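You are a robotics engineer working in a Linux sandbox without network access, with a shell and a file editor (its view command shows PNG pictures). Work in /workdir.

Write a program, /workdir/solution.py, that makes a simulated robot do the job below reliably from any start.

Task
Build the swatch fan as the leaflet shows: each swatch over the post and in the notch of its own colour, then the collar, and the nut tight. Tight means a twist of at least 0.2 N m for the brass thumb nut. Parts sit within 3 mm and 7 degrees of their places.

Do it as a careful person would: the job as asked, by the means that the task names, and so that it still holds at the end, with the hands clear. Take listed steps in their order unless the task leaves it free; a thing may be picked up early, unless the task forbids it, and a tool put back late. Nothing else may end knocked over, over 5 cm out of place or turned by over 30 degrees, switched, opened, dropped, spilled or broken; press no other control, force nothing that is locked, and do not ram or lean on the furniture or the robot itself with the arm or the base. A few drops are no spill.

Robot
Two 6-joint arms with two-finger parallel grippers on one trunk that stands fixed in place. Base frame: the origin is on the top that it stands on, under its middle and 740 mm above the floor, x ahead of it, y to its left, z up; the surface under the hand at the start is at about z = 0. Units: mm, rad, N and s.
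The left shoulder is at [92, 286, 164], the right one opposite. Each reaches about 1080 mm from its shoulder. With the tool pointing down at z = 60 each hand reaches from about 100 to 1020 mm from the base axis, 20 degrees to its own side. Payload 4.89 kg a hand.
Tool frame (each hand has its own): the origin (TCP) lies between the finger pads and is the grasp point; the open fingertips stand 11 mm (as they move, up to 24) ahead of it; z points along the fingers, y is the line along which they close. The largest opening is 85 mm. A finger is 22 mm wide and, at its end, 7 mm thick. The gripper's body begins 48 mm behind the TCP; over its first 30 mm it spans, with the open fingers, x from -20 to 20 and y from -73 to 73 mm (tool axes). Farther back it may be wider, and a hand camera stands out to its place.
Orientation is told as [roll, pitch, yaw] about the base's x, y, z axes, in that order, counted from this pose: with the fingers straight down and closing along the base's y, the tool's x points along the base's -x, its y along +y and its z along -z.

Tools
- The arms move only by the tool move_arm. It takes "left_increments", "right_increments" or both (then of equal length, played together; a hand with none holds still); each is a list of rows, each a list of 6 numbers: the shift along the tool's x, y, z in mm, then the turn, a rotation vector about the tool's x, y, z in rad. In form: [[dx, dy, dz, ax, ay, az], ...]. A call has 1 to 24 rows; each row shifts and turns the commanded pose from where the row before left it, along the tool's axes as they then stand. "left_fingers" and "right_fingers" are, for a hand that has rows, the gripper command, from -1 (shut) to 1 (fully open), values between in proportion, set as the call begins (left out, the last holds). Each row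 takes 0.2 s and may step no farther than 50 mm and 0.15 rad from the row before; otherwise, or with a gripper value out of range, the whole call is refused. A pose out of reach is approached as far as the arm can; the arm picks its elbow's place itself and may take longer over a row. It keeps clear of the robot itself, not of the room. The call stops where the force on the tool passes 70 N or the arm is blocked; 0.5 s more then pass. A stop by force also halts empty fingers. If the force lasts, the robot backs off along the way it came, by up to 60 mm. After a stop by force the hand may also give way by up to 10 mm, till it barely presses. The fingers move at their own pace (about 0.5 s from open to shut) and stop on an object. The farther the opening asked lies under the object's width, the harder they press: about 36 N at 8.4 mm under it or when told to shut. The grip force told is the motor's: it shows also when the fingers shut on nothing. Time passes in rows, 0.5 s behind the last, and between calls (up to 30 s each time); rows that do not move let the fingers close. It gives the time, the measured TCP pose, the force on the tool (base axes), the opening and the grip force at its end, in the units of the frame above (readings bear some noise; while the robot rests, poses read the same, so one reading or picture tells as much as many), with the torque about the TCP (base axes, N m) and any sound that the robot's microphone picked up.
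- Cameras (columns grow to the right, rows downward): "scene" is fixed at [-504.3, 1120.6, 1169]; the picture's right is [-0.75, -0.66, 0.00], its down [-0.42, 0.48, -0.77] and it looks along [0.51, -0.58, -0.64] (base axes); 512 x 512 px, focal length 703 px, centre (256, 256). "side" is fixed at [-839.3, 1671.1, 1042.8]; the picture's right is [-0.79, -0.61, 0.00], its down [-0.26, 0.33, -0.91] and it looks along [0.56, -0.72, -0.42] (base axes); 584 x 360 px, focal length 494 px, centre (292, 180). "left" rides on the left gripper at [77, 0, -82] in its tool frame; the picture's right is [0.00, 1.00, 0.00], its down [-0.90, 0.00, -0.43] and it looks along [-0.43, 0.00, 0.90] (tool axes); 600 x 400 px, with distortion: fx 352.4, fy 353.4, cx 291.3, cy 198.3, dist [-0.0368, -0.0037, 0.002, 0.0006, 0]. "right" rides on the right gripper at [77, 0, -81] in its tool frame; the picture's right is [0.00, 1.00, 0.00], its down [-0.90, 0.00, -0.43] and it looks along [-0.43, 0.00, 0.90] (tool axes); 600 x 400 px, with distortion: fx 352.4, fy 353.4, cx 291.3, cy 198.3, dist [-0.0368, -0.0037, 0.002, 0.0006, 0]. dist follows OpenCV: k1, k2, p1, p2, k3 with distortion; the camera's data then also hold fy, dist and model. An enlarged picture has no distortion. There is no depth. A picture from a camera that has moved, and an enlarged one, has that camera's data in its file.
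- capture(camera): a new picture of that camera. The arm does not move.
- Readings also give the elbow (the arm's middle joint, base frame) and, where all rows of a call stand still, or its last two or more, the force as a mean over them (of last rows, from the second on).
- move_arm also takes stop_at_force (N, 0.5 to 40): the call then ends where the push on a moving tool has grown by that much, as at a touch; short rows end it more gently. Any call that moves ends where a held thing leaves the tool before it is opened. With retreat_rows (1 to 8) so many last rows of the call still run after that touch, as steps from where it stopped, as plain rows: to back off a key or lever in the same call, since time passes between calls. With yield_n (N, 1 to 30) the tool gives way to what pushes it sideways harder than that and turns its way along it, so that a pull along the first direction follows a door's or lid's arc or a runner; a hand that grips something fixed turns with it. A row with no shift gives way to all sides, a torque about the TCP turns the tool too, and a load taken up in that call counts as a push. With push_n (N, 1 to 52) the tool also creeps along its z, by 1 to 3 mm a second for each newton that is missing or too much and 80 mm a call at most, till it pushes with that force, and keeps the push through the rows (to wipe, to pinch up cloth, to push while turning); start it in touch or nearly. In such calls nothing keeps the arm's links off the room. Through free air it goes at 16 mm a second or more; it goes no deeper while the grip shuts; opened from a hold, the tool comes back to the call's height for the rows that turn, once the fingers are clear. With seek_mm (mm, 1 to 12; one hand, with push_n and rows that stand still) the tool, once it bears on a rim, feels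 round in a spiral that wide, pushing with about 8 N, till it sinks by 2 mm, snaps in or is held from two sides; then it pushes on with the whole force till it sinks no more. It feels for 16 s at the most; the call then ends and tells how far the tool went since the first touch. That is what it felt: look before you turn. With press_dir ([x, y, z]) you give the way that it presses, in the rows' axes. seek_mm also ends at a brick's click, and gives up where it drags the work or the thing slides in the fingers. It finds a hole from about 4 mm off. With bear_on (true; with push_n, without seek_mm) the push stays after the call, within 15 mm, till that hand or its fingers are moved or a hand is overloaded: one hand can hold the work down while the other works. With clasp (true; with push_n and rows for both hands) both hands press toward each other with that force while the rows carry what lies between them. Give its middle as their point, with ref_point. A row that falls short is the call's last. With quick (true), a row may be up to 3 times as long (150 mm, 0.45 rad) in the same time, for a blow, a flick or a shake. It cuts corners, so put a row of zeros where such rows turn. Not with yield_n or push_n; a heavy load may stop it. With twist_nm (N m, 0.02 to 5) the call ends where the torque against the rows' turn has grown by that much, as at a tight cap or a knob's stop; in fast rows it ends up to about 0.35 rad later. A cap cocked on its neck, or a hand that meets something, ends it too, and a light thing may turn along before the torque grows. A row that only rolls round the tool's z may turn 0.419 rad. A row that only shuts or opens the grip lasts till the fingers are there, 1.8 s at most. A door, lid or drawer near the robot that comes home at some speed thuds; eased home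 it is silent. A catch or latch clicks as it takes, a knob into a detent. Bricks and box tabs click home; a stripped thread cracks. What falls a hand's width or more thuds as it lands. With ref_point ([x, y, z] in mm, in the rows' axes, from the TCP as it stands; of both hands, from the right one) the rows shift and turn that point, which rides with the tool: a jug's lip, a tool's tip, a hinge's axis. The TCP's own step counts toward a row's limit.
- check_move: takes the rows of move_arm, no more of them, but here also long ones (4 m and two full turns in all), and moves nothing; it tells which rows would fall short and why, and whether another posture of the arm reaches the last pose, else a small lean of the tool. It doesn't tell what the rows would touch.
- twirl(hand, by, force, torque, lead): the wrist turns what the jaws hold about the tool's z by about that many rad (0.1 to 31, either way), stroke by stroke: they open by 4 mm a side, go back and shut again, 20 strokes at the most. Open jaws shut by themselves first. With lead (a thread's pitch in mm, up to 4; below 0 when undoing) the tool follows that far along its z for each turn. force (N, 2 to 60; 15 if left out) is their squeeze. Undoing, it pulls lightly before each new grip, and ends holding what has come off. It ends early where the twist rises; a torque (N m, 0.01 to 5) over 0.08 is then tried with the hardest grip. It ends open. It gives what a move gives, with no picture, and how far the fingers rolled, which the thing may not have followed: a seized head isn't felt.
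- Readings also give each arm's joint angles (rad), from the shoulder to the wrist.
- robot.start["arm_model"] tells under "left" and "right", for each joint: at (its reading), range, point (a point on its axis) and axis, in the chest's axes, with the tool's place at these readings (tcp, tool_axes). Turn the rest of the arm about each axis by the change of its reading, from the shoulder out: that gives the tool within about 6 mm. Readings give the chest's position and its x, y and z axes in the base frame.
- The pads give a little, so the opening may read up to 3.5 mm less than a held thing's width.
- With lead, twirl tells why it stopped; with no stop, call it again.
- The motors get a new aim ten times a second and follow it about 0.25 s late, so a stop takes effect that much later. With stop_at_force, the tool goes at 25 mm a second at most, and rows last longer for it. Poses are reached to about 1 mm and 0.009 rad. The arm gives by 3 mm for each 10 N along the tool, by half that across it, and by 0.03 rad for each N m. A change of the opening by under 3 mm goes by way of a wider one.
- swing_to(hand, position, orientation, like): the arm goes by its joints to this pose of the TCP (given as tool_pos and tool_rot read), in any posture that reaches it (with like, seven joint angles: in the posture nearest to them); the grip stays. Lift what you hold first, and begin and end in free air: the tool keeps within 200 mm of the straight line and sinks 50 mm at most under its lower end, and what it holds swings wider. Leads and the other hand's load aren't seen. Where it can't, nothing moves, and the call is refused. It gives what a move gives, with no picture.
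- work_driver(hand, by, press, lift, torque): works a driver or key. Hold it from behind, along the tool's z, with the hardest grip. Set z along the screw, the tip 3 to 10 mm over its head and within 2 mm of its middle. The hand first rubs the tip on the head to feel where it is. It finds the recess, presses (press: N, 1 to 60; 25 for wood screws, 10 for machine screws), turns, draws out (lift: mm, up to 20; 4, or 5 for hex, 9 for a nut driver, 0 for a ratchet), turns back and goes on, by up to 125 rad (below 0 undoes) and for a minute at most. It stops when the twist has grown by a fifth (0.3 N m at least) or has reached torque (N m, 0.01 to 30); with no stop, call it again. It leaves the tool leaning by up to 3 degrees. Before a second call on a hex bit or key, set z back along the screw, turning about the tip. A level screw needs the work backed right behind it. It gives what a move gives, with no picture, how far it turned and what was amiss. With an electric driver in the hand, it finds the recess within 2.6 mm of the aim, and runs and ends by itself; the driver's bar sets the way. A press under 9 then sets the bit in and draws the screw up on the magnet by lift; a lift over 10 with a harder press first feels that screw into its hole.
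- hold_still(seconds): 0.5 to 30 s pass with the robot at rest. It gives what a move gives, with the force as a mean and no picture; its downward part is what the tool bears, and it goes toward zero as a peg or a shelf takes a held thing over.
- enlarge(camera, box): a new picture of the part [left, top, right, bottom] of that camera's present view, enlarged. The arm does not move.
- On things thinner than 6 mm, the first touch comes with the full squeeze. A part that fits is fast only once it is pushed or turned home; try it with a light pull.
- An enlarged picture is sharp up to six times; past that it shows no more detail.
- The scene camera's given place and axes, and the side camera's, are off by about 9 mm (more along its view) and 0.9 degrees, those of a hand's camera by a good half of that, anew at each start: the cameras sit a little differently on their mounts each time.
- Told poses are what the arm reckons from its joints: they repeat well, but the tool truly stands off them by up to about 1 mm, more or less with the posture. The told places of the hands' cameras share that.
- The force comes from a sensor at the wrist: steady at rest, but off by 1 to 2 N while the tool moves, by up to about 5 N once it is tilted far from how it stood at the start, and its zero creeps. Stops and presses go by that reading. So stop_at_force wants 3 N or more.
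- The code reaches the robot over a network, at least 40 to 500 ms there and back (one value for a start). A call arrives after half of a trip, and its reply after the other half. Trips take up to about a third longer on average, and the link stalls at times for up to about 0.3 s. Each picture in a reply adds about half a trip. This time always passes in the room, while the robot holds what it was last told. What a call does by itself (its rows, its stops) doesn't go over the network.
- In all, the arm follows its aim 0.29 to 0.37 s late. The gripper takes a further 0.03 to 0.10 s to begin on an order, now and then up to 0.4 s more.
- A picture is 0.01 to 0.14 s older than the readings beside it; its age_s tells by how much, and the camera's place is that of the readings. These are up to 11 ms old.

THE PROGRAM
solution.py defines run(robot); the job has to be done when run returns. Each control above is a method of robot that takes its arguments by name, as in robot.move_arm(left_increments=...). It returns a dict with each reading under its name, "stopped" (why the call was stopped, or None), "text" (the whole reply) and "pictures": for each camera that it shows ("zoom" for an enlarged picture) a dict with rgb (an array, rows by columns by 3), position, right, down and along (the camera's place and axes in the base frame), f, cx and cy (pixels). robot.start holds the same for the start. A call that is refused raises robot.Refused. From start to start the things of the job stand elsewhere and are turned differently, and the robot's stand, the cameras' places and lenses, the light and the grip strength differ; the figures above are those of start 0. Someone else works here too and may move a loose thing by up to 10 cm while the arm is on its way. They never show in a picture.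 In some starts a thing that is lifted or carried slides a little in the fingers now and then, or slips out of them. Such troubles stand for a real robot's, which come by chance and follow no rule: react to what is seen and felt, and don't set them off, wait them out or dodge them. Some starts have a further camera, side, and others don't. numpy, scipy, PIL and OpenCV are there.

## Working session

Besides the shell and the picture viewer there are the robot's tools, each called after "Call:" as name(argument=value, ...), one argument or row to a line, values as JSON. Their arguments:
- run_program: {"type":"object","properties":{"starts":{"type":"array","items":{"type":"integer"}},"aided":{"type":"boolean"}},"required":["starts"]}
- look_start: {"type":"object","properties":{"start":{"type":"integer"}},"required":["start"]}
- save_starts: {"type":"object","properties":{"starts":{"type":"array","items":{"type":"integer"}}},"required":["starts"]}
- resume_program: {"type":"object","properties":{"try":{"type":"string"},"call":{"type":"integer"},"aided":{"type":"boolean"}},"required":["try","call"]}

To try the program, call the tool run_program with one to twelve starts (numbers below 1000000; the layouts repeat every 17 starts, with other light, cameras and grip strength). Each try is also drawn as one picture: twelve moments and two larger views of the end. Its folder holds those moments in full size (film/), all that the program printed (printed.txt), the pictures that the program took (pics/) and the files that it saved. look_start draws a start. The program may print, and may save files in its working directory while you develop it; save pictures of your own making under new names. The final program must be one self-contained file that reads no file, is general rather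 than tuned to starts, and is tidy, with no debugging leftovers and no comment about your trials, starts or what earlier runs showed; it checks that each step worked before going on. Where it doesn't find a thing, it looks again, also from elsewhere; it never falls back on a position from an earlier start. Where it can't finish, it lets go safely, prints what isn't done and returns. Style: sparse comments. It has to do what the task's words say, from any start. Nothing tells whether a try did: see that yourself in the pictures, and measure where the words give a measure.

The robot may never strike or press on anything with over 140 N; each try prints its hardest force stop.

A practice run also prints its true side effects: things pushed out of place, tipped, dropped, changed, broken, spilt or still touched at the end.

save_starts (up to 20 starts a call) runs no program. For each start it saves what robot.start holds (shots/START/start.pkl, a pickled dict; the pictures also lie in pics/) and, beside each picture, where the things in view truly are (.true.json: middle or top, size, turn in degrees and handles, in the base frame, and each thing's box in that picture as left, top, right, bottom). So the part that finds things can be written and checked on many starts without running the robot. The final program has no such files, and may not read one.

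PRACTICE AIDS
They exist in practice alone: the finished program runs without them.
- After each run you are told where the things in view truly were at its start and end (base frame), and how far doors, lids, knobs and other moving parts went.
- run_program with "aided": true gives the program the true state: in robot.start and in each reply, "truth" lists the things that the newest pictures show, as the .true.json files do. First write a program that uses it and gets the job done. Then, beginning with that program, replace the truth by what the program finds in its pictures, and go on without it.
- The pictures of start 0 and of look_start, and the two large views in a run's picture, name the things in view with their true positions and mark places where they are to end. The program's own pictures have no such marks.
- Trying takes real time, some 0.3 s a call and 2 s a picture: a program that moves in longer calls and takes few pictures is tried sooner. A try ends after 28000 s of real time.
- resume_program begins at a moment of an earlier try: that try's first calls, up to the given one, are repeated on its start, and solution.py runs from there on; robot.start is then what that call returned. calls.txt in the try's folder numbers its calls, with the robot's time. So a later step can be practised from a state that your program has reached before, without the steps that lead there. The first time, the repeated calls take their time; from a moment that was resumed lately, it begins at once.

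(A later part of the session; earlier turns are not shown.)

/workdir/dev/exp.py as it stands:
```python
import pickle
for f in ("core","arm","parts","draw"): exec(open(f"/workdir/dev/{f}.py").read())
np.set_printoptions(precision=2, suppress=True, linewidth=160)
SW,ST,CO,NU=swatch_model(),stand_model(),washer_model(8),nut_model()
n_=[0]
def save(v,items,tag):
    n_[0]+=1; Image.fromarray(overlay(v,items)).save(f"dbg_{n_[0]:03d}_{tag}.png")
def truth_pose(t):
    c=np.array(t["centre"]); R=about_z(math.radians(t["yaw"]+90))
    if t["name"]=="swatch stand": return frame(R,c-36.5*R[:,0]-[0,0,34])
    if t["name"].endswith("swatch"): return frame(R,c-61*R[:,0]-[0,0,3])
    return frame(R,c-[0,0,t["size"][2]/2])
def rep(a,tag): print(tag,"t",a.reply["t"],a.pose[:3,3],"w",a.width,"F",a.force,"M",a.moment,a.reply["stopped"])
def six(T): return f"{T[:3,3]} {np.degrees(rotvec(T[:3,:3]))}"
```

View /workdir/runs/015_start11/film.png

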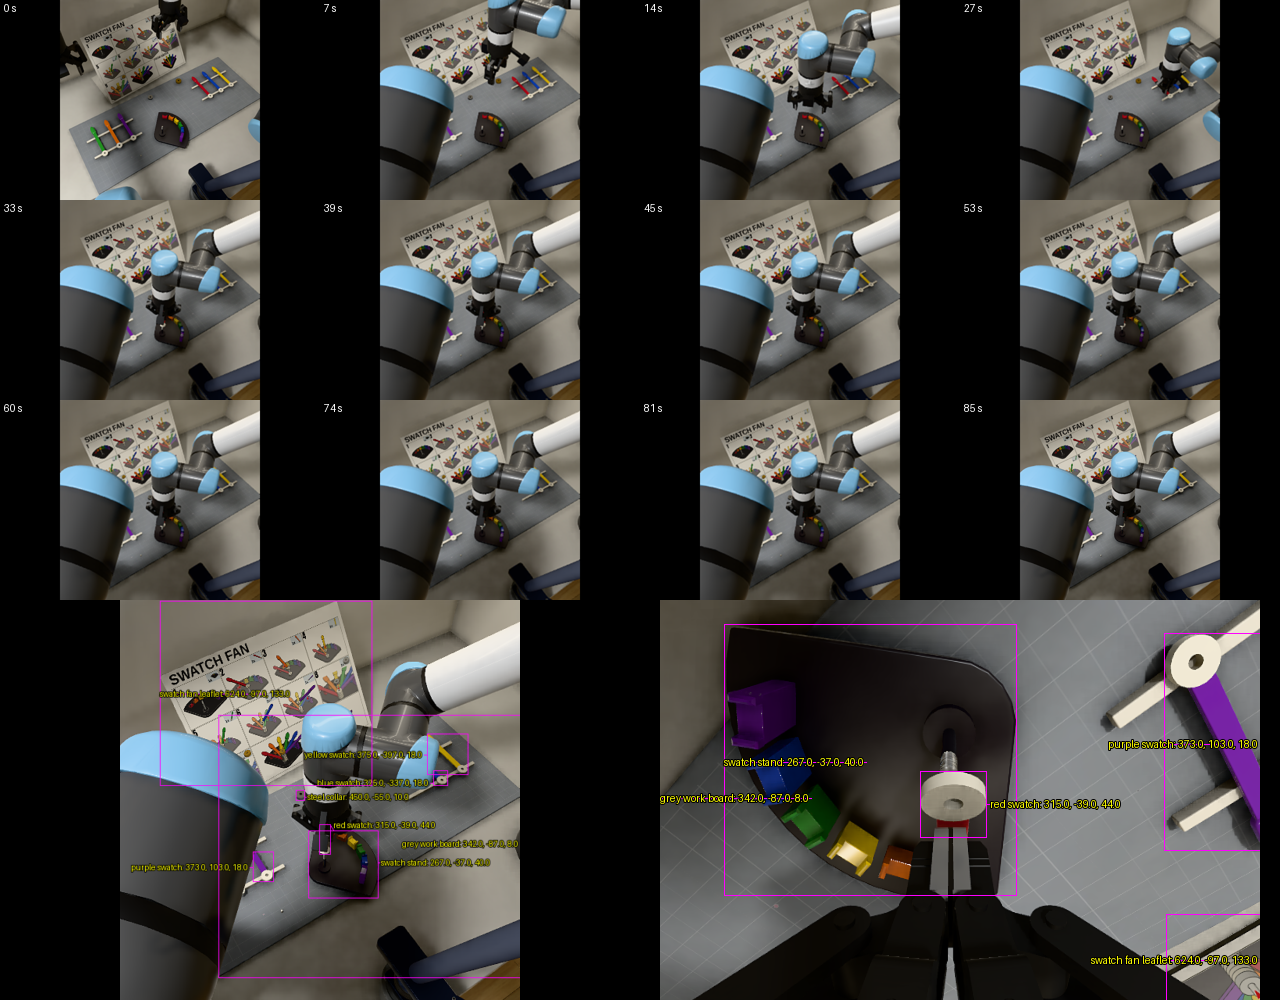

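View /tmp/a.png

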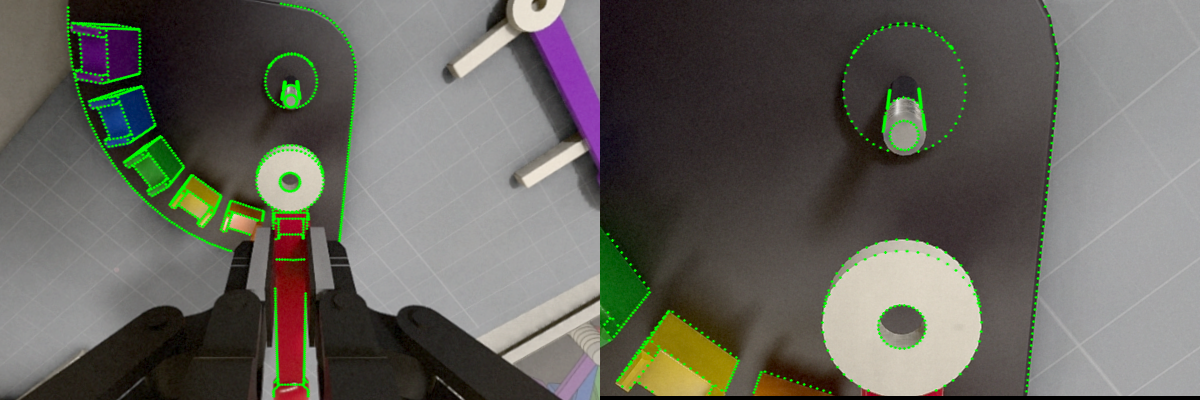

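```bash
cd /workdir; wc -l dev/*.py solution.py; cat dev/core.py
```

```text
  195 dev/arm.py
  149 dev/arm_old.py
   48 dev/base.py
   37 dev/bundle.py
  288 dev/core.py
  237 dev/core_old.py
   16 dev/draw.py
   14 dev/exp.py
    7 dev/fit2.py
   33 dev/fit3.py
   13 dev/fit4.py
   30 dev/fit5.py
   30 dev/fitstand.py
   42 dev/paramfit.py
   56 dev/parts.py
  116 dev/parts_old.py
   19 dev/reg.py
    9 dev/sheet.py
   23 dev/t_cal.py
   37 dev/tri.py
   59 dev/x_insert.py
   65 solution.py
 1523 total
import math

import cv2
import numpy as np
from scipy.spatial.transform import Rotation

UP = np.array([0.0, 0.0, 1.0])


def unit(v):
    return v / np.linalg.norm(v, axis=-1, keepdims=True)


def wrap(a):
    return (a + math.pi) % (2 * math.pi) - math.pi


def turn(vector):
    return cv2.Rodrigues(np.asarray(vector, float))[0]


def about_z(angle):
    return turn([0, 0, angle])


def frame(rot=np.eye(3), pos=(0, 0, 0)):
    T = np.eye(4)
    T[:3, :3], T[:3, 3] = rot, pos
    return T


def nudge(x):
    return frame(turn(x[3:6]), x[:3])


def shifted(T, by):
    return frame(T[:3, :3], T[:3, 3] + by)


def rotvec(rot):
    return Rotation.from_matrix(rot).as_rotvec()


def carry(T, points):
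    return np.asarray(points, float) @ T[:3, :3].T + T[:3, 3]


def ring(radius, z, n=24, phase=0.0):
    a = phase + np.arange(n) * 2 * math.pi / n
    return np.c_[radius * np.cos(a), radius * np.sin(a), np.full(n, float(z))]


def flat(corners, z):
    return np.c_[np.asarray(corners, float), np.full(len(corners), float(z))]


def rect(x0, x1, y0, y1, z):
    return flat([(x0, y0), (x1, y0), (x1, y1), (x0, y1)], z)


class Model:
    """Convex solids and their edges, as sample points with the two faces that meet there."""

    def __init__(self, step=1.2):
        self.step = step
        self.edges = np.zeros((0, 14))
        self.solids = []

    def edge(self, a, b, n1, n2, weight):
        n = max(1, int(np.linalg.norm(b - a) / self.step))
        points = a + (b - a) * ((np.arange(n) + 0.5) / n)[:, None]
        rest = np.r_[unit(b - a), n1, n2, float(n1 @ n2 < 0.8), weight]
        return np.c_[points, np.tile(rest, (n, 1))]

    def solid(self, low, high, name=None, weights=(1, 1, 1)):
        """A prism or frustum between two anticlockwise rings; weights for its low, side and high edges."""
        n = len(low)
        sides = unit(np.cross(np.roll(low, -1, 0) - low, high - low))
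        top = unit(np.cross(high - high.mean(0), np.roll(high, -1, 0) - high.mean(0)).sum(0))
        rows = [self.edges]
        for i in range(n):
            j = (i + 1) % n
            for a, b, other, w in ((low[i], low[j], -top, weights[0]), (low[i], high[i], sides[i - 1], weights[1]),
                                   (high[i], high[j], top, weights[2])):
                if w:
                    rows.append(self.edge(a, b, sides[i], other, w))
        self.edges = np.vstack(rows)
        normals = np.vstack([sides, top, -top])
        offsets = np.sum(normals * np.vstack([low, high[0], low[0]]), 1)
        self.solids.append((normals, offsets, np.vstack([low, high]), name))
        return self

    def lines(self, corners, facing, weight=1.0):
        for a, b in zip(corners[:-1], corners[1:]):
            rows = self.edge(np.array(a, float), np.array(b, float), facing, facing, weight)
            rows[:, 12] = 1.0
            self.edges = np.vstack([self.edges, rows])
        return self

    def circle(self, radius, z, weight=1.0, facing=UP):
        points = ring(radius, z, 32)
        return self.lines(np.vstack([points, points[:1]]), facing, weight)

    def add(self, other, T, weight=1.0):
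        e = other.edges.copy()
        e[:, :3] = carry(T, e[:, :3])
        e[:, 3:12] = (e[:, 3:12].reshape(-1, 3) @ T[:3, :3].T).reshape(-1, 9)
        e[:, 13] *= weight
        self.edges = np.vstack([self.edges, e[e[:, 13] > 0]])
        for normals, offsets, corners, name in other.solids:
            normals = normals @ T[:3, :3].T
            self.solids.append((normals, offsets + normals @ T[:3, 3], carry(T, corners), name))
        return self

    def hides(self, points, eye):
        ray = eye - points
        start = points + 0.25 * unit(ray)
        hidden = np.zeros(len(points), bool)
        for normals, offsets, _, _ in self.solids:
            slope = ray @ normals.T
            slope[np.abs(slope) < 1e-9] = 1e-9
            t = (offsets - 0.02 - start @ normals.T) / slope
            enter = np.where(slope < 0, t, 0).max(1).clip(0)
            hidden |= enter < np.where(slope > 0, t, 1).min(1)
        return hidden

    def visible(self, eye):
        e = self.edges
        ray = eye - e[:, :3]
        a, b = np.sum(ray * e[:, 6:9], 1) > 0, np.sum(ray * e[:, 9:12], 1) > 0
        e = e[(a != b) | (a & b & (e[:, 12] > 0))]
        return e[~self.hides(e[:, :3], eye)]


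class View:
    """A picture with its camera; mount is the correction of the told camera frame."""

    def __init__(self, pic, mount=np.eye(4), cover=None):
        self.rgb = np.ascontiguousarray(pic["rgb"])
        self.f = np.array([pic["f"], pic.get("fy", pic["f"])], float)
        self.c = np.array([pic["cx"], pic["cy"]], float)
        if pic.get("dist") is not None:
            K = np.array([[self.f[0], 0, self.c[0]], [0, self.f[1], self.c[1]], [0, 0, 1]])
            self.rgb = cv2.undistort(self.rgb, K, np.asarray(pic["dist"], float))
        u, _, v = np.linalg.svd(np.array([pic["right"], pic["down"], pic["along"]], float).T)
        self.told = frame(u @ v, pic["position"])
        self.T = self.told @ mount
        self.cover = cover
        self.size = np.array(self.rgb.shape[1::-1])
        self.smooth = cv2.GaussianBlur(np.sqrt(self.rgb.astype(np.float32) / 255 + 0.01), (0, 0), 0.9)

    @property
    def eye(self):
        return self.T[:3, 3]

    def pixels(self, points, T=None):
        T = self.T if T is None else T
        d = (np.asarray(points, float) - T[:3, 3]) @ T[:3, :3]
        return self.c + self.f * d[..., :2] / np.maximum(d[..., 2:], 1.0) - 0.5

    def ray(self, pixel):
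        d = (np.asarray(pixel, float) + 0.5 - self.c) / self.f
        return np.concatenate([d, np.ones(d.shape[:-1] + (1,))], -1) @ self.T[:3, :3].T

    def on_level(self, pixel, z):
        d = self.ray(pixel)
        return self.eye + d * (z - self.eye[2]) / d[..., 2:]

    def scale(self, point):
        return self.f[0] / np.linalg.norm(self.eye - point)

    def shows(self, points, margin=3):
        points = np.atleast_2d(points)
        px = self.pixels(points)
        seen = np.all((px >= margin) & (px < self.size - margin), 1)
        if self.cover is not None:
            seen &= ~self.cover.hides(points, self.eye)
        return seen

    def sample(self, px, image=None):
        image = self.smooth if image is None else image
        px = px.astype(np.float32)
        return cv2.remap(image, px[..., 0], px[..., 1], cv2.INTER_LINEAR, borderMode=cv2.BORDER_REPLICATE)


def match_edges(view, model, T, reach):
    """For each visible edge sample, the nearest strong picture edge within reach (mm)."""
    e = model.visible(carry(np.linalg.inv(T), view.eye))
    e = e[view.shows(carry(T, e[:, :3]))] if len(e) else e
    if len(e) < 3:
        return None
    points = carry(T, e[:, :3])
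    px = view.pixels(points)
    along = unit(view.pixels(points + 0.2 * e[:, 3:6] @ T[:3, :3].T) - px + 1e-9)
    across = along[:, ::-1] * [1, -1]
    scale = view.scale(points.mean(0))
    span = int(max(2.5, reach * scale)) + 2
    steps = np.arange(-span, span + 1.0)
    line = px[:, None] + steps[None, :, None] * across[:, None]
    wide = max(1.0, 0.2 * scale)
    profile = sum(view.sample(line + k * wide * along[:, None]) for k in (-1, -0.5, 0, 0.5, 1)) / 5
    grad = np.linalg.norm(profile[:, 2:] - profile[:, :-2], axis=2) / 2
    mid = grad[:, 1:-1]
    floor = 2.0 * np.percentile(grad, 25) + 0.001
    peak = (mid >= grad[:, :-2]) & (mid >= grad[:, 2:]) & (mid > 1.5 * floor)
    score = peak * np.sqrt(mid) * np.exp(-0.9 * (steps[2:-2] / (span - 1.5)) ** 2)
    k, i = score.argmax(1), np.arange(len(e))
    a, b, c = grad[i, k], grad[i, k + 1], grad[i, k + 2]
    shift = steps[k + 2] + (0.5 * (a - c) / np.minimum(a - 2 * b + c, -1e-9)).clip(-0.5, 0.5)
    strength = (score[i, k] > 0) * np.clip((b - floor) / (3 * floor + 0.006), 0, 1)
    return dict(view=view, points=e[:, :3], across=across, found=px + shift[:, None] * across, scale=scale,
                weight=e[:, 13] * strength, wanted=e[:, 13])


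def edge_errors(m, T, camera=None):
    return np.sum((m["view"].pixels(carry(T, m["points"]), camera) - m["found"]) * m["across"], 1) / m["scale"]


def solve(errors, weights, spread, offset, soft):
    """Robust Gauss-Newton; spread and offset give a prior on each unknown."""
    x = np.zeros(len(spread))
    r0 = errors(x)
    h = np.minimum(spread, 1.0) * 1e-3
    J = np.array([(errors(np.eye(len(x))[i] * h[i]) - r0) / h[i] for i in range(len(x))]).T
    for _ in range(6):
        w = weights / (1 + ((r0 + J @ x) / soft) ** 2) ** 2 / (2 * soft) ** 2
        H = J.T @ (J * w[:, None]) + np.diag(spread ** -2.0)
        x = -np.linalg.solve(H, J.T @ (w * r0) + offset * spread ** -2.0)
    return x


def fit(views, model, T, spread, reaches=(3, 2, 1.2, 0.7, 0.4, 0.3), pivot=(0, 0, 0)):
    """The pose of a model from its edges, and the share of them that the pictures bear out."""
    spread, total = np.asarray(spread, float), np.zeros(6)

    def moved(x):
        return T @ frame(pos=pivot) @ nudge(x) @ frame(pos=-np.array(pivot))

    for reach in reaches:
        matches = [m for m in (match_edges(v, model, T, reach) for v in views) if m]
        if not matches:
            return T, 0.0
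        weights = np.concatenate([m["weight"] for m in matches])

        def errors(x):
            return np.concatenate([edge_errors(m, moved(x)) for m in matches])

        soft = max(0.5 * reach, 0.8 / min(m["scale"] for m in matches))
        x = solve(errors, weights, spread, total, soft)
        good = np.abs(errors(x)) < max(0.2, 0.7 / min(m["scale"] for m in matches))
        T, total = moved(x), total + x
    wanted = np.concatenate([m["wanted"] for m in matches])
    return T, float(np.sum(np.minimum(2 * weights, wanted) * good) / wanted.sum())


def slide(view, model, poses, reach, keep=1):
    """The best of these poses, each also shifted across the picture by up to reach (mm)."""
    scale = view.scale(poses[0][:3, 3])
    shrink = min(1.0, 2.0 / scale)
    small = cv2.resize(view.smooth, None, fx=shrink, fy=shrink, interpolation=cv2.INTER_AREA)
    gx, gy = (cv2.Sobel(small, cv2.CV_32F, a, 1 - a) / 8 for a in (1, 0))
    soft = 3 * np.median(np.hypot(gx, gy)) + 0.004
    span = int(reach * scale * shrink) + 1
    maps = []
    for a in np.arange(12) * math.pi / 12:
        across = np.linalg.norm(gx * math.cos(a) + gy * math.sin(a), axis=2)
        along = np.linalg.norm(gy * math.cos(a) - gx * math.sin(a), axis=2)
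        response = cv2.GaussianBlur((across - along) / (np.hypot(across, along) + soft), (0, 0), 1.0)
        maps.append(np.pad(response, span))
    found = []
    for T in poses:
        e = model.visible(carry(np.linalg.inv(T), view.eye))
        points = carry(T, e[:, :3])
        seen = view.shows(points, 1.5 / shrink)
        if seen.sum() < 12:
            continue
        px = view.pixels(points[seen])
        along = view.pixels(points[seen] + 0.2 * e[seen, 3:6] @ T[:3, :3].T) - px
        bins = np.round(np.arctan2(-along[:, 0], along[:, 1]) * 12 / math.pi).astype(int) % 12
        score = np.zeros((2 * span + 1,) * 2, np.float32)
        for (u, v), b, w in zip(np.round((px + 0.5) * shrink - 0.5).astype(int), bins, e[seen, 13]):
            score += w * maps[b][v:v + 2 * span + 1, u:u + 2 * span + 1]
        v, u = np.unravel_index(score.argmax(), score.shape)
        mid = points[seen].mean(0)
        depth = (mid - view.eye) @ view.T[:3, 2]
        moved = view.eye + depth * view.ray(view.pixels(mid) + np.array([u - span, v - span]) / shrink)
        found.append((score[v, u] / (e[seen, 13].sum() + 10), shifted(T, moved - mid)))
    return [T for _, T in sorted(found, key=lambda f: -f[0])[:keep]]
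```

```bash
cd /workdir; cat dev/arm.py dev/parts.py dev/exp.py dev/draw.py
```

```text
DOWN = np.diag([-1.0, 1.0, -1.0])
CAMERA = (76.9, 0.0, -81.9)
WRIST, SIDEWAYS, TWIST_LIMIT = 242.0, 133.3, 3.0


class Trouble(Exception):
    pass


def tool_rot(yaw, pitch=0.0):
    return about_z(yaw) @ turn([0, pitch, 0]) @ DOWN


def lean_of(axis):
    """The shortest turn that takes straight up to this axis."""
    v = np.cross(UP, axis)
    return v / max(np.linalg.norm(v), 1e-9) * math.atan2(np.linalg.norm(v), axis[2])


def lean_and_yaw(rot):
    lean = lean_of(-rot[:, 2])
    level = turn(-lean) @ rot @ DOWN
    return lean, math.atan2(level[1, 0], level[0, 0])


def apart(a, b):
    return np.linalg.norm(a[:3, 3] - b[:3, 3]), np.linalg.norm(rotvec(a[:3, :3].T @ b[:3, :3]))


def tip_ahead(width):
    return math.sqrt(57.5 ** 2 - (width / 2 - 6.6) ** 2) - 33.6


def pad_model(width):
    m, tip, facing = Model(1.0), tip_ahead(width), unit(np.array([1.0, 0, -1]))
    for s in (-1, 1):
        face, inner, outer = s * (width / 2 + np.array([0.12, 1.39, 6.46]))
        rear, bend = tip - 37.8, tip - 5.5
        m.lines([(11.17, inner, bend), (11.17, inner, rear), (11.17, outer, rear), (11.17, outer, bend)], facing)
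        m.lines([(-11.17, face, rear), (-11.17, face, bend)], facing)
        m.lines([(-5.6, face, tip), (5.6, face, tip)], facing)
        m.lines([(10.17, face, tip - 2.36), (10.17, outer, tip - 2.36)], facing)
    return m


def hand_model(width):
    m, tip = Model(50), tip_ahead(width)
    for s in (-1, 1):
        for x, out, z0, z1 in ((11.6, 7.5, tip - 39, tip + 0.5), (8, 14, tip - 39, tip - 8), (20, 75, -70, tip - 36)):
            y = sorted((s * (width / 2 - 0.3), s * (width / 2 + out)))
            m.solid(rect(-x, x, *y, z0), rect(-x, x, *y, z1), weights=(0, 0, 0))
    return m


class Arm:
    """pose is where the tool stands, aim where it was told to go, camera the camera's frame on the tool."""

    def __init__(self, robot, side):
        self.robot, self.side = robot, side
        self.sign = 1.0 if side == "right" else -1.0
        self.base = np.array(robot.start["arm_model"][side]["point"][0]) + robot.start["chest position"]
        self.bias = np.zeros(3)
        self.read(robot.start)
        self.aim = self.pose
        self.lens = View(robot.start["pictures"][side])
        self.camera = self.nominal = frame(self.pose[:3, :3].T @ self.lens.told[:3, :3], CAMERA)

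    def read(self, reply):
        side = self.side
        rot = Rotation.from_euler("xyz", reply[side + "_tool_rot"]).as_matrix() @ DOWN
        self.pose = frame(rot, self.bias + reply[side + "_tool_pos"])
        self.width = reply[side + "_width"]
        self.force = np.array(reply[side + "_force"])
        self.moment = np.array(reply[side + "_moment"])
        self.reply = reply

    def heading(self, T):
        d = (T[:3, 3] - WRIST * T[:3, 2] - self.base)[:2]
        return math.atan2(d[1], d[0]) - self.sign * math.asin(min(1.0, SIDEWAYS / np.linalg.norm(d)))

    def twist(self, T):
        return wrap(lean_and_yaw(T[:3, :3])[1] - self.heading(T))

    def span(self, T):
        """How far the wrist stands from the base axis, and from the shoulder."""
        d = T[:3, 3] - WRIST * T[:3, 2] - self.base
        radius = np.linalg.norm(d[:2])
        return radius, math.hypot(math.sqrt(max(radius ** 2 - SIDEWAYS ** 2, 0)) - 100, d[2])

    def reaches(self, T):
        radius, stretch = self.span(T)
        return radius > 190 and stretch < 790 and abs(self.twist(T)) < TWIST_LIMIT

    def rows(self, poses, step, swing=0.14):
        rows, at = [], self.aim
        for T in poses:
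            shift, spin = T[:3, 3] - at[:3, 3], rotvec(at[:3, :3].T @ T[:3, :3])
            n = max(1, math.ceil(np.linalg.norm(shift) / step), math.ceil(np.linalg.norm(spin) / swing))
            rows += [np.r_[(at[:3, :3] @ turn(spin * i / n)).T @ shift / n, spin / n].tolist() for i in range(n)]
            at = T
        return rows

    def play(self, poses, step=40.0, rest=1, **options):
        """Goes through these poses; tells whether the tool got there unhindered."""
        goal = poses[-1] if poses else self.aim
        rows = self.rows(poses, step) + [[0.0] * 6] * rest
        for i in range(0, len(rows), 24):
            self.read(self.robot.move_arm(**{self.side + "_increments": rows[i:i + 24]}, **options))
            if self.reply["stopped"]:
                break
        gap, angle = apart(self.pose, goal)
        arrived = gap < 6 and angle < 0.05 and not self.reply["stopped"]
        line = (goal - self.aim)[:3, 3]
        if arrived:
            self.aim = goal
        elif len(poses) == 1 and angle < 0.05 and line.any():
            self.aim = shifted(goal, unit(line) * (unit(line) @ (self.pose - goal)[:3, 3]))
        else:
            self.aim = self.pose
        return arrived

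    def shift(self, by, step=40.0, **options):
        return self.play([shifted(self.aim, by)], step, **options)

    def trust(self, share):
        """Takes this share of the gap between aim and pose as an error in the aim, the rest as the joints' sticking."""
        lag = rotvec(self.pose[:3, :3] @ self.aim[:3, :3].T)
        self.aim = frame(turn(share * lag) @ self.aim[:3, :3], self.aim[:3, 3] + share * (self.pose - self.aim)[:3, 3])

    def path(self, a, b):
        """A straight way that bows round the arm's own base and unwinds the wrist within its range."""
        (lean_a, _), (lean_b, _) = lean_and_yaw(a[:3, :3]), lean_and_yaw(b[:3, :3])
        twist_a, twist_b = self.twist(a), self.twist(b)
        radii = [np.linalg.norm((T[:3, 3] - self.base)[:2]) for T in (a, b)]
        effort = abs(twist_b - twist_a + self.heading(b) - self.heading(a)) + np.linalg.norm(lean_b - lean_a)
        n = max(1, math.ceil(max(np.linalg.norm(b[:3, 3] - a[:3, 3]) / 36, effort / 0.125)))
        poses = []
        for s in np.arange(1, n) / n:
            p = a[:3, 3] + s * (b[:3, 3] - a[:3, 3])
            d = (p - self.base)[:2]
            p[:2] = self.base[:2] + unit(d) * max(np.linalg.norm(d), min(300, radii[0] + s * (radii[1] - radii[0])))
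            lean = turn(lean_a + s * (lean_b - lean_a))
            yaw = self.heading(frame(lean @ DOWN, p)) + twist_a + s * (twist_b - twist_a)
            poses.append(frame(lean @ tool_rot(yaw), p))
        return poses + [b]

    def route(self, a, b, level):
        up, over = (shifted(P, UP * max(0.0, level - P[2, 3])) for P in (a, b))
        return [up] + self.path(up, over) + [b]

    def travel(self, T, level=120.0, **options):
        return self.play(self.route(self.aim, T, level), rest=2, **options)

    def fingers(self, width):
        self.play([], rest=3, **{self.side + "_fingers": float(np.clip(width / 42.5 - 1, -1, 1))})

    def look(self, points=None, margin=0.0):
        """A picture of the whole view, or enlarged on these points."""
        if points is None:
            pic = self.robot.capture(camera=self.side)["pictures"][self.side]
        else:
            points, T, size = np.atleast_2d(points), self.pose @ self.camera, self.lens.size
            px = self.lens.pixels(points, T)
            pad = margin * self.lens.f[0] / np.linalg.norm(points.mean(0) - T[:3, 3])
            half = size * np.clip(np.max((np.ptp(px, axis=0) / 2 + pad) / size), 1 / 12, 0.5)
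            mid = np.clip((px.min(0) + px.max(0)) / 2, half, size - half)
            box = [int(round(v)) for v in np.r_[mid - half, mid + half]]
            pic = self.robot.enlarge(camera=self.side, box=box)["pictures"]["zoom"]
        view = View(pic, np.linalg.inv(self.nominal) @ self.camera)
        seen = view.told @ np.linalg.inv(self.nominal)
        self.bias, self.pose = self.bias + (seen - self.pose)[:3, 3], seen
        view.cover = Model().add(hand_model(self.width), self.pose)
        return view

    def viewpoint(self, target, distance, yaw, pitch=0.0, off=(0.0, 0.0)):
        rot = tool_rot(yaw, pitch)
        sight = unit(self.camera[:3, :3] @ [off[0], off[1], 1.0])
        return frame(rot, np.asarray(target, float) - rot @ (self.camera[:3, 3] + distance * sight))

    def find_camera(self):
        """Finds how the camera sits on its mount from the picture of the open fingers."""
        pads, spread = pad_model(self.width), [6, 6, 6, 0.015, 0.015, 0.015]
        self.camera = self.nominal
        view = self.look()
        view.cover = None
        guesses = slide(view, pads, [shifted(self.pose, d * view.T[:3, 2]) for d in range(-28, 29, 2)], 20, keep=4)
        T, _ = max((fit([view], pads, T, spread, (1.5, 1, 0.7, 0.5, 0.4)) for T in guesses), key=lambda f: f[1])
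        self.camera = np.linalg.inv(T) @ view.T
        corners = pads.edges[:, :3]
        views = [self.look(carry(self.pose, corners[s * corners[:, 1] > 0]), 3) for s in (-1, 1)]
        for view in views:
            view.cover = None
        T, quality = fit(views, pads, self.pose, spread, (0.8, 0.6, 0.4, 0.3, 0.3))
        self.camera = np.linalg.inv(T) @ view.T
        return quality
COLOURS = ["red", "orange", "yellow", "green", "blue", "purple"]
ORDER = COLOURS + ["collar", "nut"]
BOARD, RAIL, BOSS, POST, HUB = 6.0, 15.0, 18.0, 68.0, 5.0


def notch_frame(k, z=0.0):
    return frame(about_z(math.radians(50 - 20 * k)), [0, 0, z])


def post_model():
    m = Model(1.0).solid(ring(2.85, BOSS), ring(2.85, 51.2), weights=(0, 1, 0))
    m.solid(ring(3.02, 51.2), ring(3.02, POST - 1), weights=(0.5, 1, 0))
    return m.solid(ring(3.02, POST - 1), ring(2.03, POST), weights=(0, 0, 1))


def stand_model():
    m = Model(1.5).add(post_model(), np.eye(4))
    front = [(104.7 * math.cos(a), 104.7 * math.sin(a)) for a in np.radians(np.linspace(-65.8, 65.8, 19))]
    back = [(30.6 * math.cos(a) - 1, 30.6 * math.sin(a)) for a in np.radians(np.linspace(138.4, 221.6, 7))]
    m.solid(flat(front + back, 0), flat(front + back, 9.4), weights=(0.1, 0.1, 0.2))
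    m.solid(ring(12, 10), ring(12, BOSS))
    for k in range(6):
        floor = 17.1 + HUB * k
        block = Model(1.5).solid(rect(72, 82, -9.7, 9.7, 10), rect(72, 82, -9.7, 9.7, floor), weights=(1, 1, 0.3))
        for y in ((-9.7, -6.75), (6.75, 9.7)):
            block.solid(rect(72, 82, *y, floor), rect(72, 82, *y, floor + 4.95), weights=(0, 0.5, 0.2))
        m.add(block, notch_frame(k))
    return m


def washer_model(height):
    return Model().solid(ring(11.07, 0), ring(11.07, height), weights=(1, 1, 2)).circle(3.29, height, 2)


def swatch_model():
    m = washer_model(HUB)
    m.solid(rect(9, 100, -5.9, 5.9, 0.5), rect(9, 100, -5.9, 5.9, 4.2), weights=(0.3, 0, 0.3))
    half = [(100, 5), (104, 8), (116, 8), (126, 5.8), (133, 0.3)]
    nail = [(x, -y) for x, y in half] + half[::-1]
    return m.solid(flat(nail, 0.3), flat(nail, 4.0), weights=(0.05, 0, 0.05))


def nut_model():
    m = Model().solid(ring(6, 0), ring(6, 4), weights=(0, 0, 0))
    m.solid(ring(13, 4, 12, math.pi / 12), ring(13, 13, 12, math.pi / 12), weights=(1, 0.5, 2))
    return m.circle(3.29, 13, 2)


class Thing:
    def __init__(self, name, model, top):
        self.name, self.model, self.top = name, model, top
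        self.T = None
        self.placed = False

    def at(self, *point):
        return carry(self.T, point)
import pickle
for f in ("core","arm","parts","draw"): exec(open(f"/workdir/dev/{f}.py").read())
np.set_printoptions(precision=2, suppress=True, linewidth=160)
SW,ST,CO,NU=swatch_model(),stand_model(),washer_model(8),nut_model()
n_=[0]
def save(v,items,tag):
    n_[0]+=1; Image.fromarray(overlay(v,items)).save(f"dbg_{n_[0]:03d}_{tag}.png")
def truth_pose(t):
    c=np.array(t["centre"]); R=about_z(math.radians(t["yaw"]+90))
    if t["name"]=="swatch stand": return frame(R,c-36.5*R[:,0]-[0,0,34])
    if t["name"].endswith("swatch"): return frame(R,c-61*R[:,0]-[0,0,3])
    return frame(R,c-[0,0,t["size"][2]/2])
def rep(a,tag): print(tag,"t",a.reply["t"],a.pose[:3,3],"w",a.width,"F",a.force,"M",a.moment,a.reply["stopped"])
def six(T): return f"{T[:3,3]} {np.degrees(rotvec(T[:3,:3]))}"
import numpy as np, cv2
from PIL import Image
def overlay(view, items, gamma=0.7, color=(0,255,0)):
    im=(255*(view.rgb/255.)**gamma).astype(np.uint8).copy()
    for model,T in items:
        e=model.visible((np.linalg.inv(T)@np.r_[view.eye,1])[:3])
        P=e[:,:3]@T[:3,:3].T+T[:3,3]
        if not len(P): continue
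        P=P[view.shows(P)]
        for u,v in view.pixels(P): cv2.circle(im,(int(round(u*16)),int(round(v*16))),12,color,-1,cv2.LINE_AA,4)
    return im
def sheet(ims,out,cols=2):
    w=max(i.shape[1] for i in ims); h=max(i.shape[0] for i in ims)
    W=Image.new('RGB',(w*cols,h*((len(ims)+cols-1)//cols)))
    for k,i in enumerate(ims): W.paste(Image.fromarray(i),((k%cols)*w,(k//cols)*h))
    W.save(out)
```

```bash
cd /workdir; cat solution.py; cat runs/015_start11/printed.txt | head -120
```

```text
exec(open("/workdir/dev/exp.py").read())
inv=np.linalg.inv
def run(robot):
    truth={t["name"]:truth_pose(t) for t in robot.start["truth"]}
    arms={s:Arm(robot,s) for s in ("left","right")}
    a,o=arms["right"],arms["left"]
    o.travel(frame(tool_rot(0.5),[400,600,220]),level=290)
    S=truth["swatch stand"]
    a.travel(frame(tool_rot(0.5),[330,-100,250]),level=290)
    print("cam",a.find_camera())
    V=[]; h=a.heading(frame(DOWN,S[:3,3]))
    for tw in (0,1.6):
        a.travel(a.viewpoint(carry(S,[30,0,20]),250,h+tw,0,(0,-.15))); V.append(a.look(carry(S,[[-20,0,0],[40,90,0],[40,-90,0],[100,0,0],[0,0,68]]),5))
    S,q=fit(V,ST,S,[5,5,3,.03,.03,.05]); print("stand",six(S),q)
    built=Model().add(ST,np.eye(4)); top=Model().add(post_model(),np.eye(4)).solid(ring(12,10),ring(12,18))
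    for k,name in enumerate(ORDER):
        key={"collar":"steel collar","nut":"brass thumb nut"}.get(name,name+" swatch"); T=truth[key]
        model=SW if k<6 else CO if k==6 else NU
        seat=notch_frame(k,18+5*k) if k<6 else frame(pos=[0,0,48 if k==6 else 56])
        r,w,tipz=(30,12,-1.0) if k<6 else (0,22,1.5) if k==6 else (0,25,3)
        if k>=6:
            T=frame(about_z(a.heading(frame(DOWN,T[:3,3]))),T[:3,3]); seat[:3,:3]=S[:3,:3].T@about_z(a.heading(frame(DOWN,S[:3,3])))
        G=frame(DOWN,[r,0,tip_ahead(w)+tipz])
        a.fingers(w+12); a.travel(shifted(T@G,[0,0,30]))
        v=a.look(carry(T,[[0,0,0],[r*1.7,0,0]]),18); a.trust(.7)
        c=slide(v,model,[T@frame(about_z(y)) for y in ((0,) if k<7 else np.radians([-15,-10,-5,0,5,10]))],10)[0]
        T,q=fit([v],model,c,[5,5,2,.01,.01,.05 if k!=6 else 1e-4]); print("=====",name,six(T),q); save(v,[(model,T)],"pick")
        T=frame(about_z(math.atan2(T[1,0],T[0,0])),T[:3,3])
        a.play([shifted(T@G,[0,0,8])])
        ok=a.play([T@G],step=2,stop_at_force=4); a.fingers(0); rep(a,"shut")
        H0=inv(a.pose)@T
        def held(H,views,tag):
            v=views[-1]; P,q=fit(views,model,slide(v,model,[a.pose@H],4)[0],[3,.5,1.5,.02,.05,.02 if k!=6 else 1e-4],reaches=(1.5,1,.7,.4,.3,.3),pivot=(r,0,2)); H=inv(a.pose)@P
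            print(" held",tag,six(inv(H0)@H),round(q,2),a.width); return H
        a.shift([0,0,30],step=15); H=H0
        up=lambda z,dx=0,dy=0:(S@frame(seat[:3,:3],[0,0,z])@frame(pos=[dx,dy,0]))
        a.travel(up(POST+8,24,0)@inv(H),level=125)
        wide=a.look(); zoom=a.look(np.vstack([carry(a.pose@H,[[0,0,0]]),carry(S,[[0,0,POST],[0,0,seat[2,3]]])]),14); a.trust(.5)
        H=held(H,[wide,zoom],"aside")
        for v in (wide,zoom): v.cover.add(model,a.pose@H)
        S1,q=fit([wide,zoom],built,S,[2,2,.1,.001,.001,.02],reaches=(1.5,1,.7,.4,.3,.3)); S2,q2=fit([zoom],top,S1,[1,1,.01,1e-4,1e-4,1e-4],reaches=(.6,.4,.3,.3))
        print(" stand moved",six(inv(S)@S1),round(q,2),"post",(inv(S1)@S2)[:3,3],round(q2,2)); S=S2
        for v in (wide,zoom): v.cover=Model().add(hand_model(a.width),a.pose); save(v,[(model,a.pose@H),(built,S)],"aside")
        at=lambda:(inv(up(0))@a.pose@H)[:3,3]
        say=lambda t:print("   ",t,at(),"F",(S@seat)[:3,:3].T@a.force,(a.reply["stopped"] or "")[:20])
        a.play([up(POST+4)@inv(H)]); say("over")
        if k==7: break
        z0=seat[2,3]; ang=None
        for i in range(14):
            z=at()[2]; goal,step=(47,.8) if z>49 and z0<47 else (z0+4,2) if z>z0+6 else (z0-2,.7)
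            ok=a.play([up(goal)@inv(H)],step=step,stop_at_force=4); say(f"to {goal}")
            p=at()
            if p[2]<z0+1.8: break
            if not ok:
                ang=math.atan2(-p[1],-p[0]) if ang is None or p[2]<z-2 else ang+2.1
                a.play([up(p[2]-.8,math.cos(ang),math.sin(ang))@inv(H),up(p[2]-.8)@inv(H)],step=.4); say("wiggle")
        else: print("STUCK"); return
        v=a.look(); save(v,[(model,a.pose@H),(built,S)],"seated")
        a.fingers(w+8); a.shift(S[:3,2]*(POST+5-seat[2,3]),step=15)
        v=a.look(); P,q=fit([v],model,S@seat,[1,1,3,.03,.05,.05]); print(" placed",six(inv(S@seat)@P),q)
        top=Model().add(post_model(),np.eye(4)).add(washer_model(5 if k<6 else 8),seat)
        built.add(model,seat)
    pickle.dump((S,H,a.camera,a.aim,a.bias),open("state.pkl","wb"))
    ok=a.play([up(POST-6)@inv(H)],step=.6,stop_at_force=4); say("nut down")
    v=a.look(carry(a.pose@H,[[0,0,0]]),18); save(v,[(model,a.pose@H),(built,S)],"nut")
cam 0.9820343697980299
stand [266.58  -0.35   6.29] [  0.16   0.08 -89.72] 0.36935439799069436
===== red [ 312.88 -276.95   16.01] [ 0.03 -0.1   0.19] 0.7563082273673574
shut t 26.9 [ 342.71 -276.87   38.81] w 11.9 F [ 0.4 -0.5  0.1] M [0.07 0.03 0.02] None
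 held aside [-0.27  0.09  0.77] [ 0.07  0.63 -0.13] 0.76 11.9
 stand moved [-0.29  0.33  0.04] [ 0.   -0.02 -0.31] 0.51 post [-0.04 -0.07  0.  ] 0.56
    over [ 0.11  0.4  71.62] F [ 0.36  0.04 -0.1 ] 
    to 47 [ 0.11  0.4  71.62] F [0.29 0.12 0.1 ] stopped in row 2 (ri
    wiggle [ 0.25  0.38 70.42] F [ 0.27 -0.17  0.1 ] 
    to 47 [ 0.43  0.78 64.12] F [ 0.2  -0.09  0.7 ] stopped in row 12 (r
    wiggle [ 0.55  0.44 64.02] F [ 1.14 -1.51  3.  ] 
    to 47 [ 0.48  0.56 64.02] F [ 0.2  -0.09  0.7 ] stopped in row 4 (ri
    wiggle [ 0.89  0.63 63.76] F [1.5  0.09 1.3 ] 
    to 47 [ 0.84  0.6  63.82] F [ 0.14 -0.01  0.7 ] stopped in row 3 (ri
    wiggle [ 0.67  1.11 63.82] F [ 0.46 -1.17  2.9 ] 
    to 47 [ 0.8   0.96 63.82] F [0.16 0.27 0.6 ] stopped in row 4 (ri
    wiggle [ 1.14 -0.07 63.62] F [-0.09 -0.2   1.5 ] 
    to 47 [ 1.22 -0.   63.52] F [0.16 0.27 0.6 ] stopped in row 3 (ri
    wiggle [ 1.22 -0.   63.52] F [ 0.23 -0.58  2.8 ] 
    to 47 [ 1.15  0.08 63.52] F [0.29 0.12 0.6 ] stopped in row 3 (ri
    wiggle [ 0.43  0.78 63.92] F [ 0.44 -0.67  3.2 ] 
    to 47 [ 0.56  0.62 63.92] F [ 0.33 -0.24  0.5 ] stopped in row 3 (ri
    wiggle [ 0.69  0.43 63.52] F [ 0.89 -1.99  3.11] 
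    to 47 [ 0.75  0.39 63.52] F [ 0.46 -0.39  0.7 ] stopped in row 4 (ri
    wiggle [ 1.16  0.46 63.26] F [2.2  0.02 0.9 ] 
    to 47 [ 1.05  0.54 63.32] F [0.5  0.03 0.6 ] stopped in row 3 (ri
    wiggle [ 1.75  0.53 63.22] F [0.47 1.31 2.7 ] 
    to 47 [ 1.68  0.36 63.22] F [ 0.42 -0.03  1.  ] stopped in row 3 (ri
    wiggle [ 1.15  0.05 63.32] F [0.57 0.1  3.2 ] 
    to 47 [ 1.18  0.33 63.32] F [0.59 0.23 0.5 ] stopped in row 3 (ri
    wiggle [ 1.25  0.4  63.32] F [ 0.03 -0.49  2.3 ] 
    to 47 [ 1.33  0.46 63.32] F [ 0.19 -0.23  0.6 ] stopped in row 4 (ri
    wiggle [ 1.2   0.62 63.32] F [ 0.27 -0.94  2.5 ] 
    to 47 [ 1.21  0.76 63.32] F [ 0.35 -0.1   0.6 ] stopped in row 4 (ri
    wiggle [ 1.41  0.51 63.22] F [ 0.53 -1.25  2.8 ] 
STUCK
```

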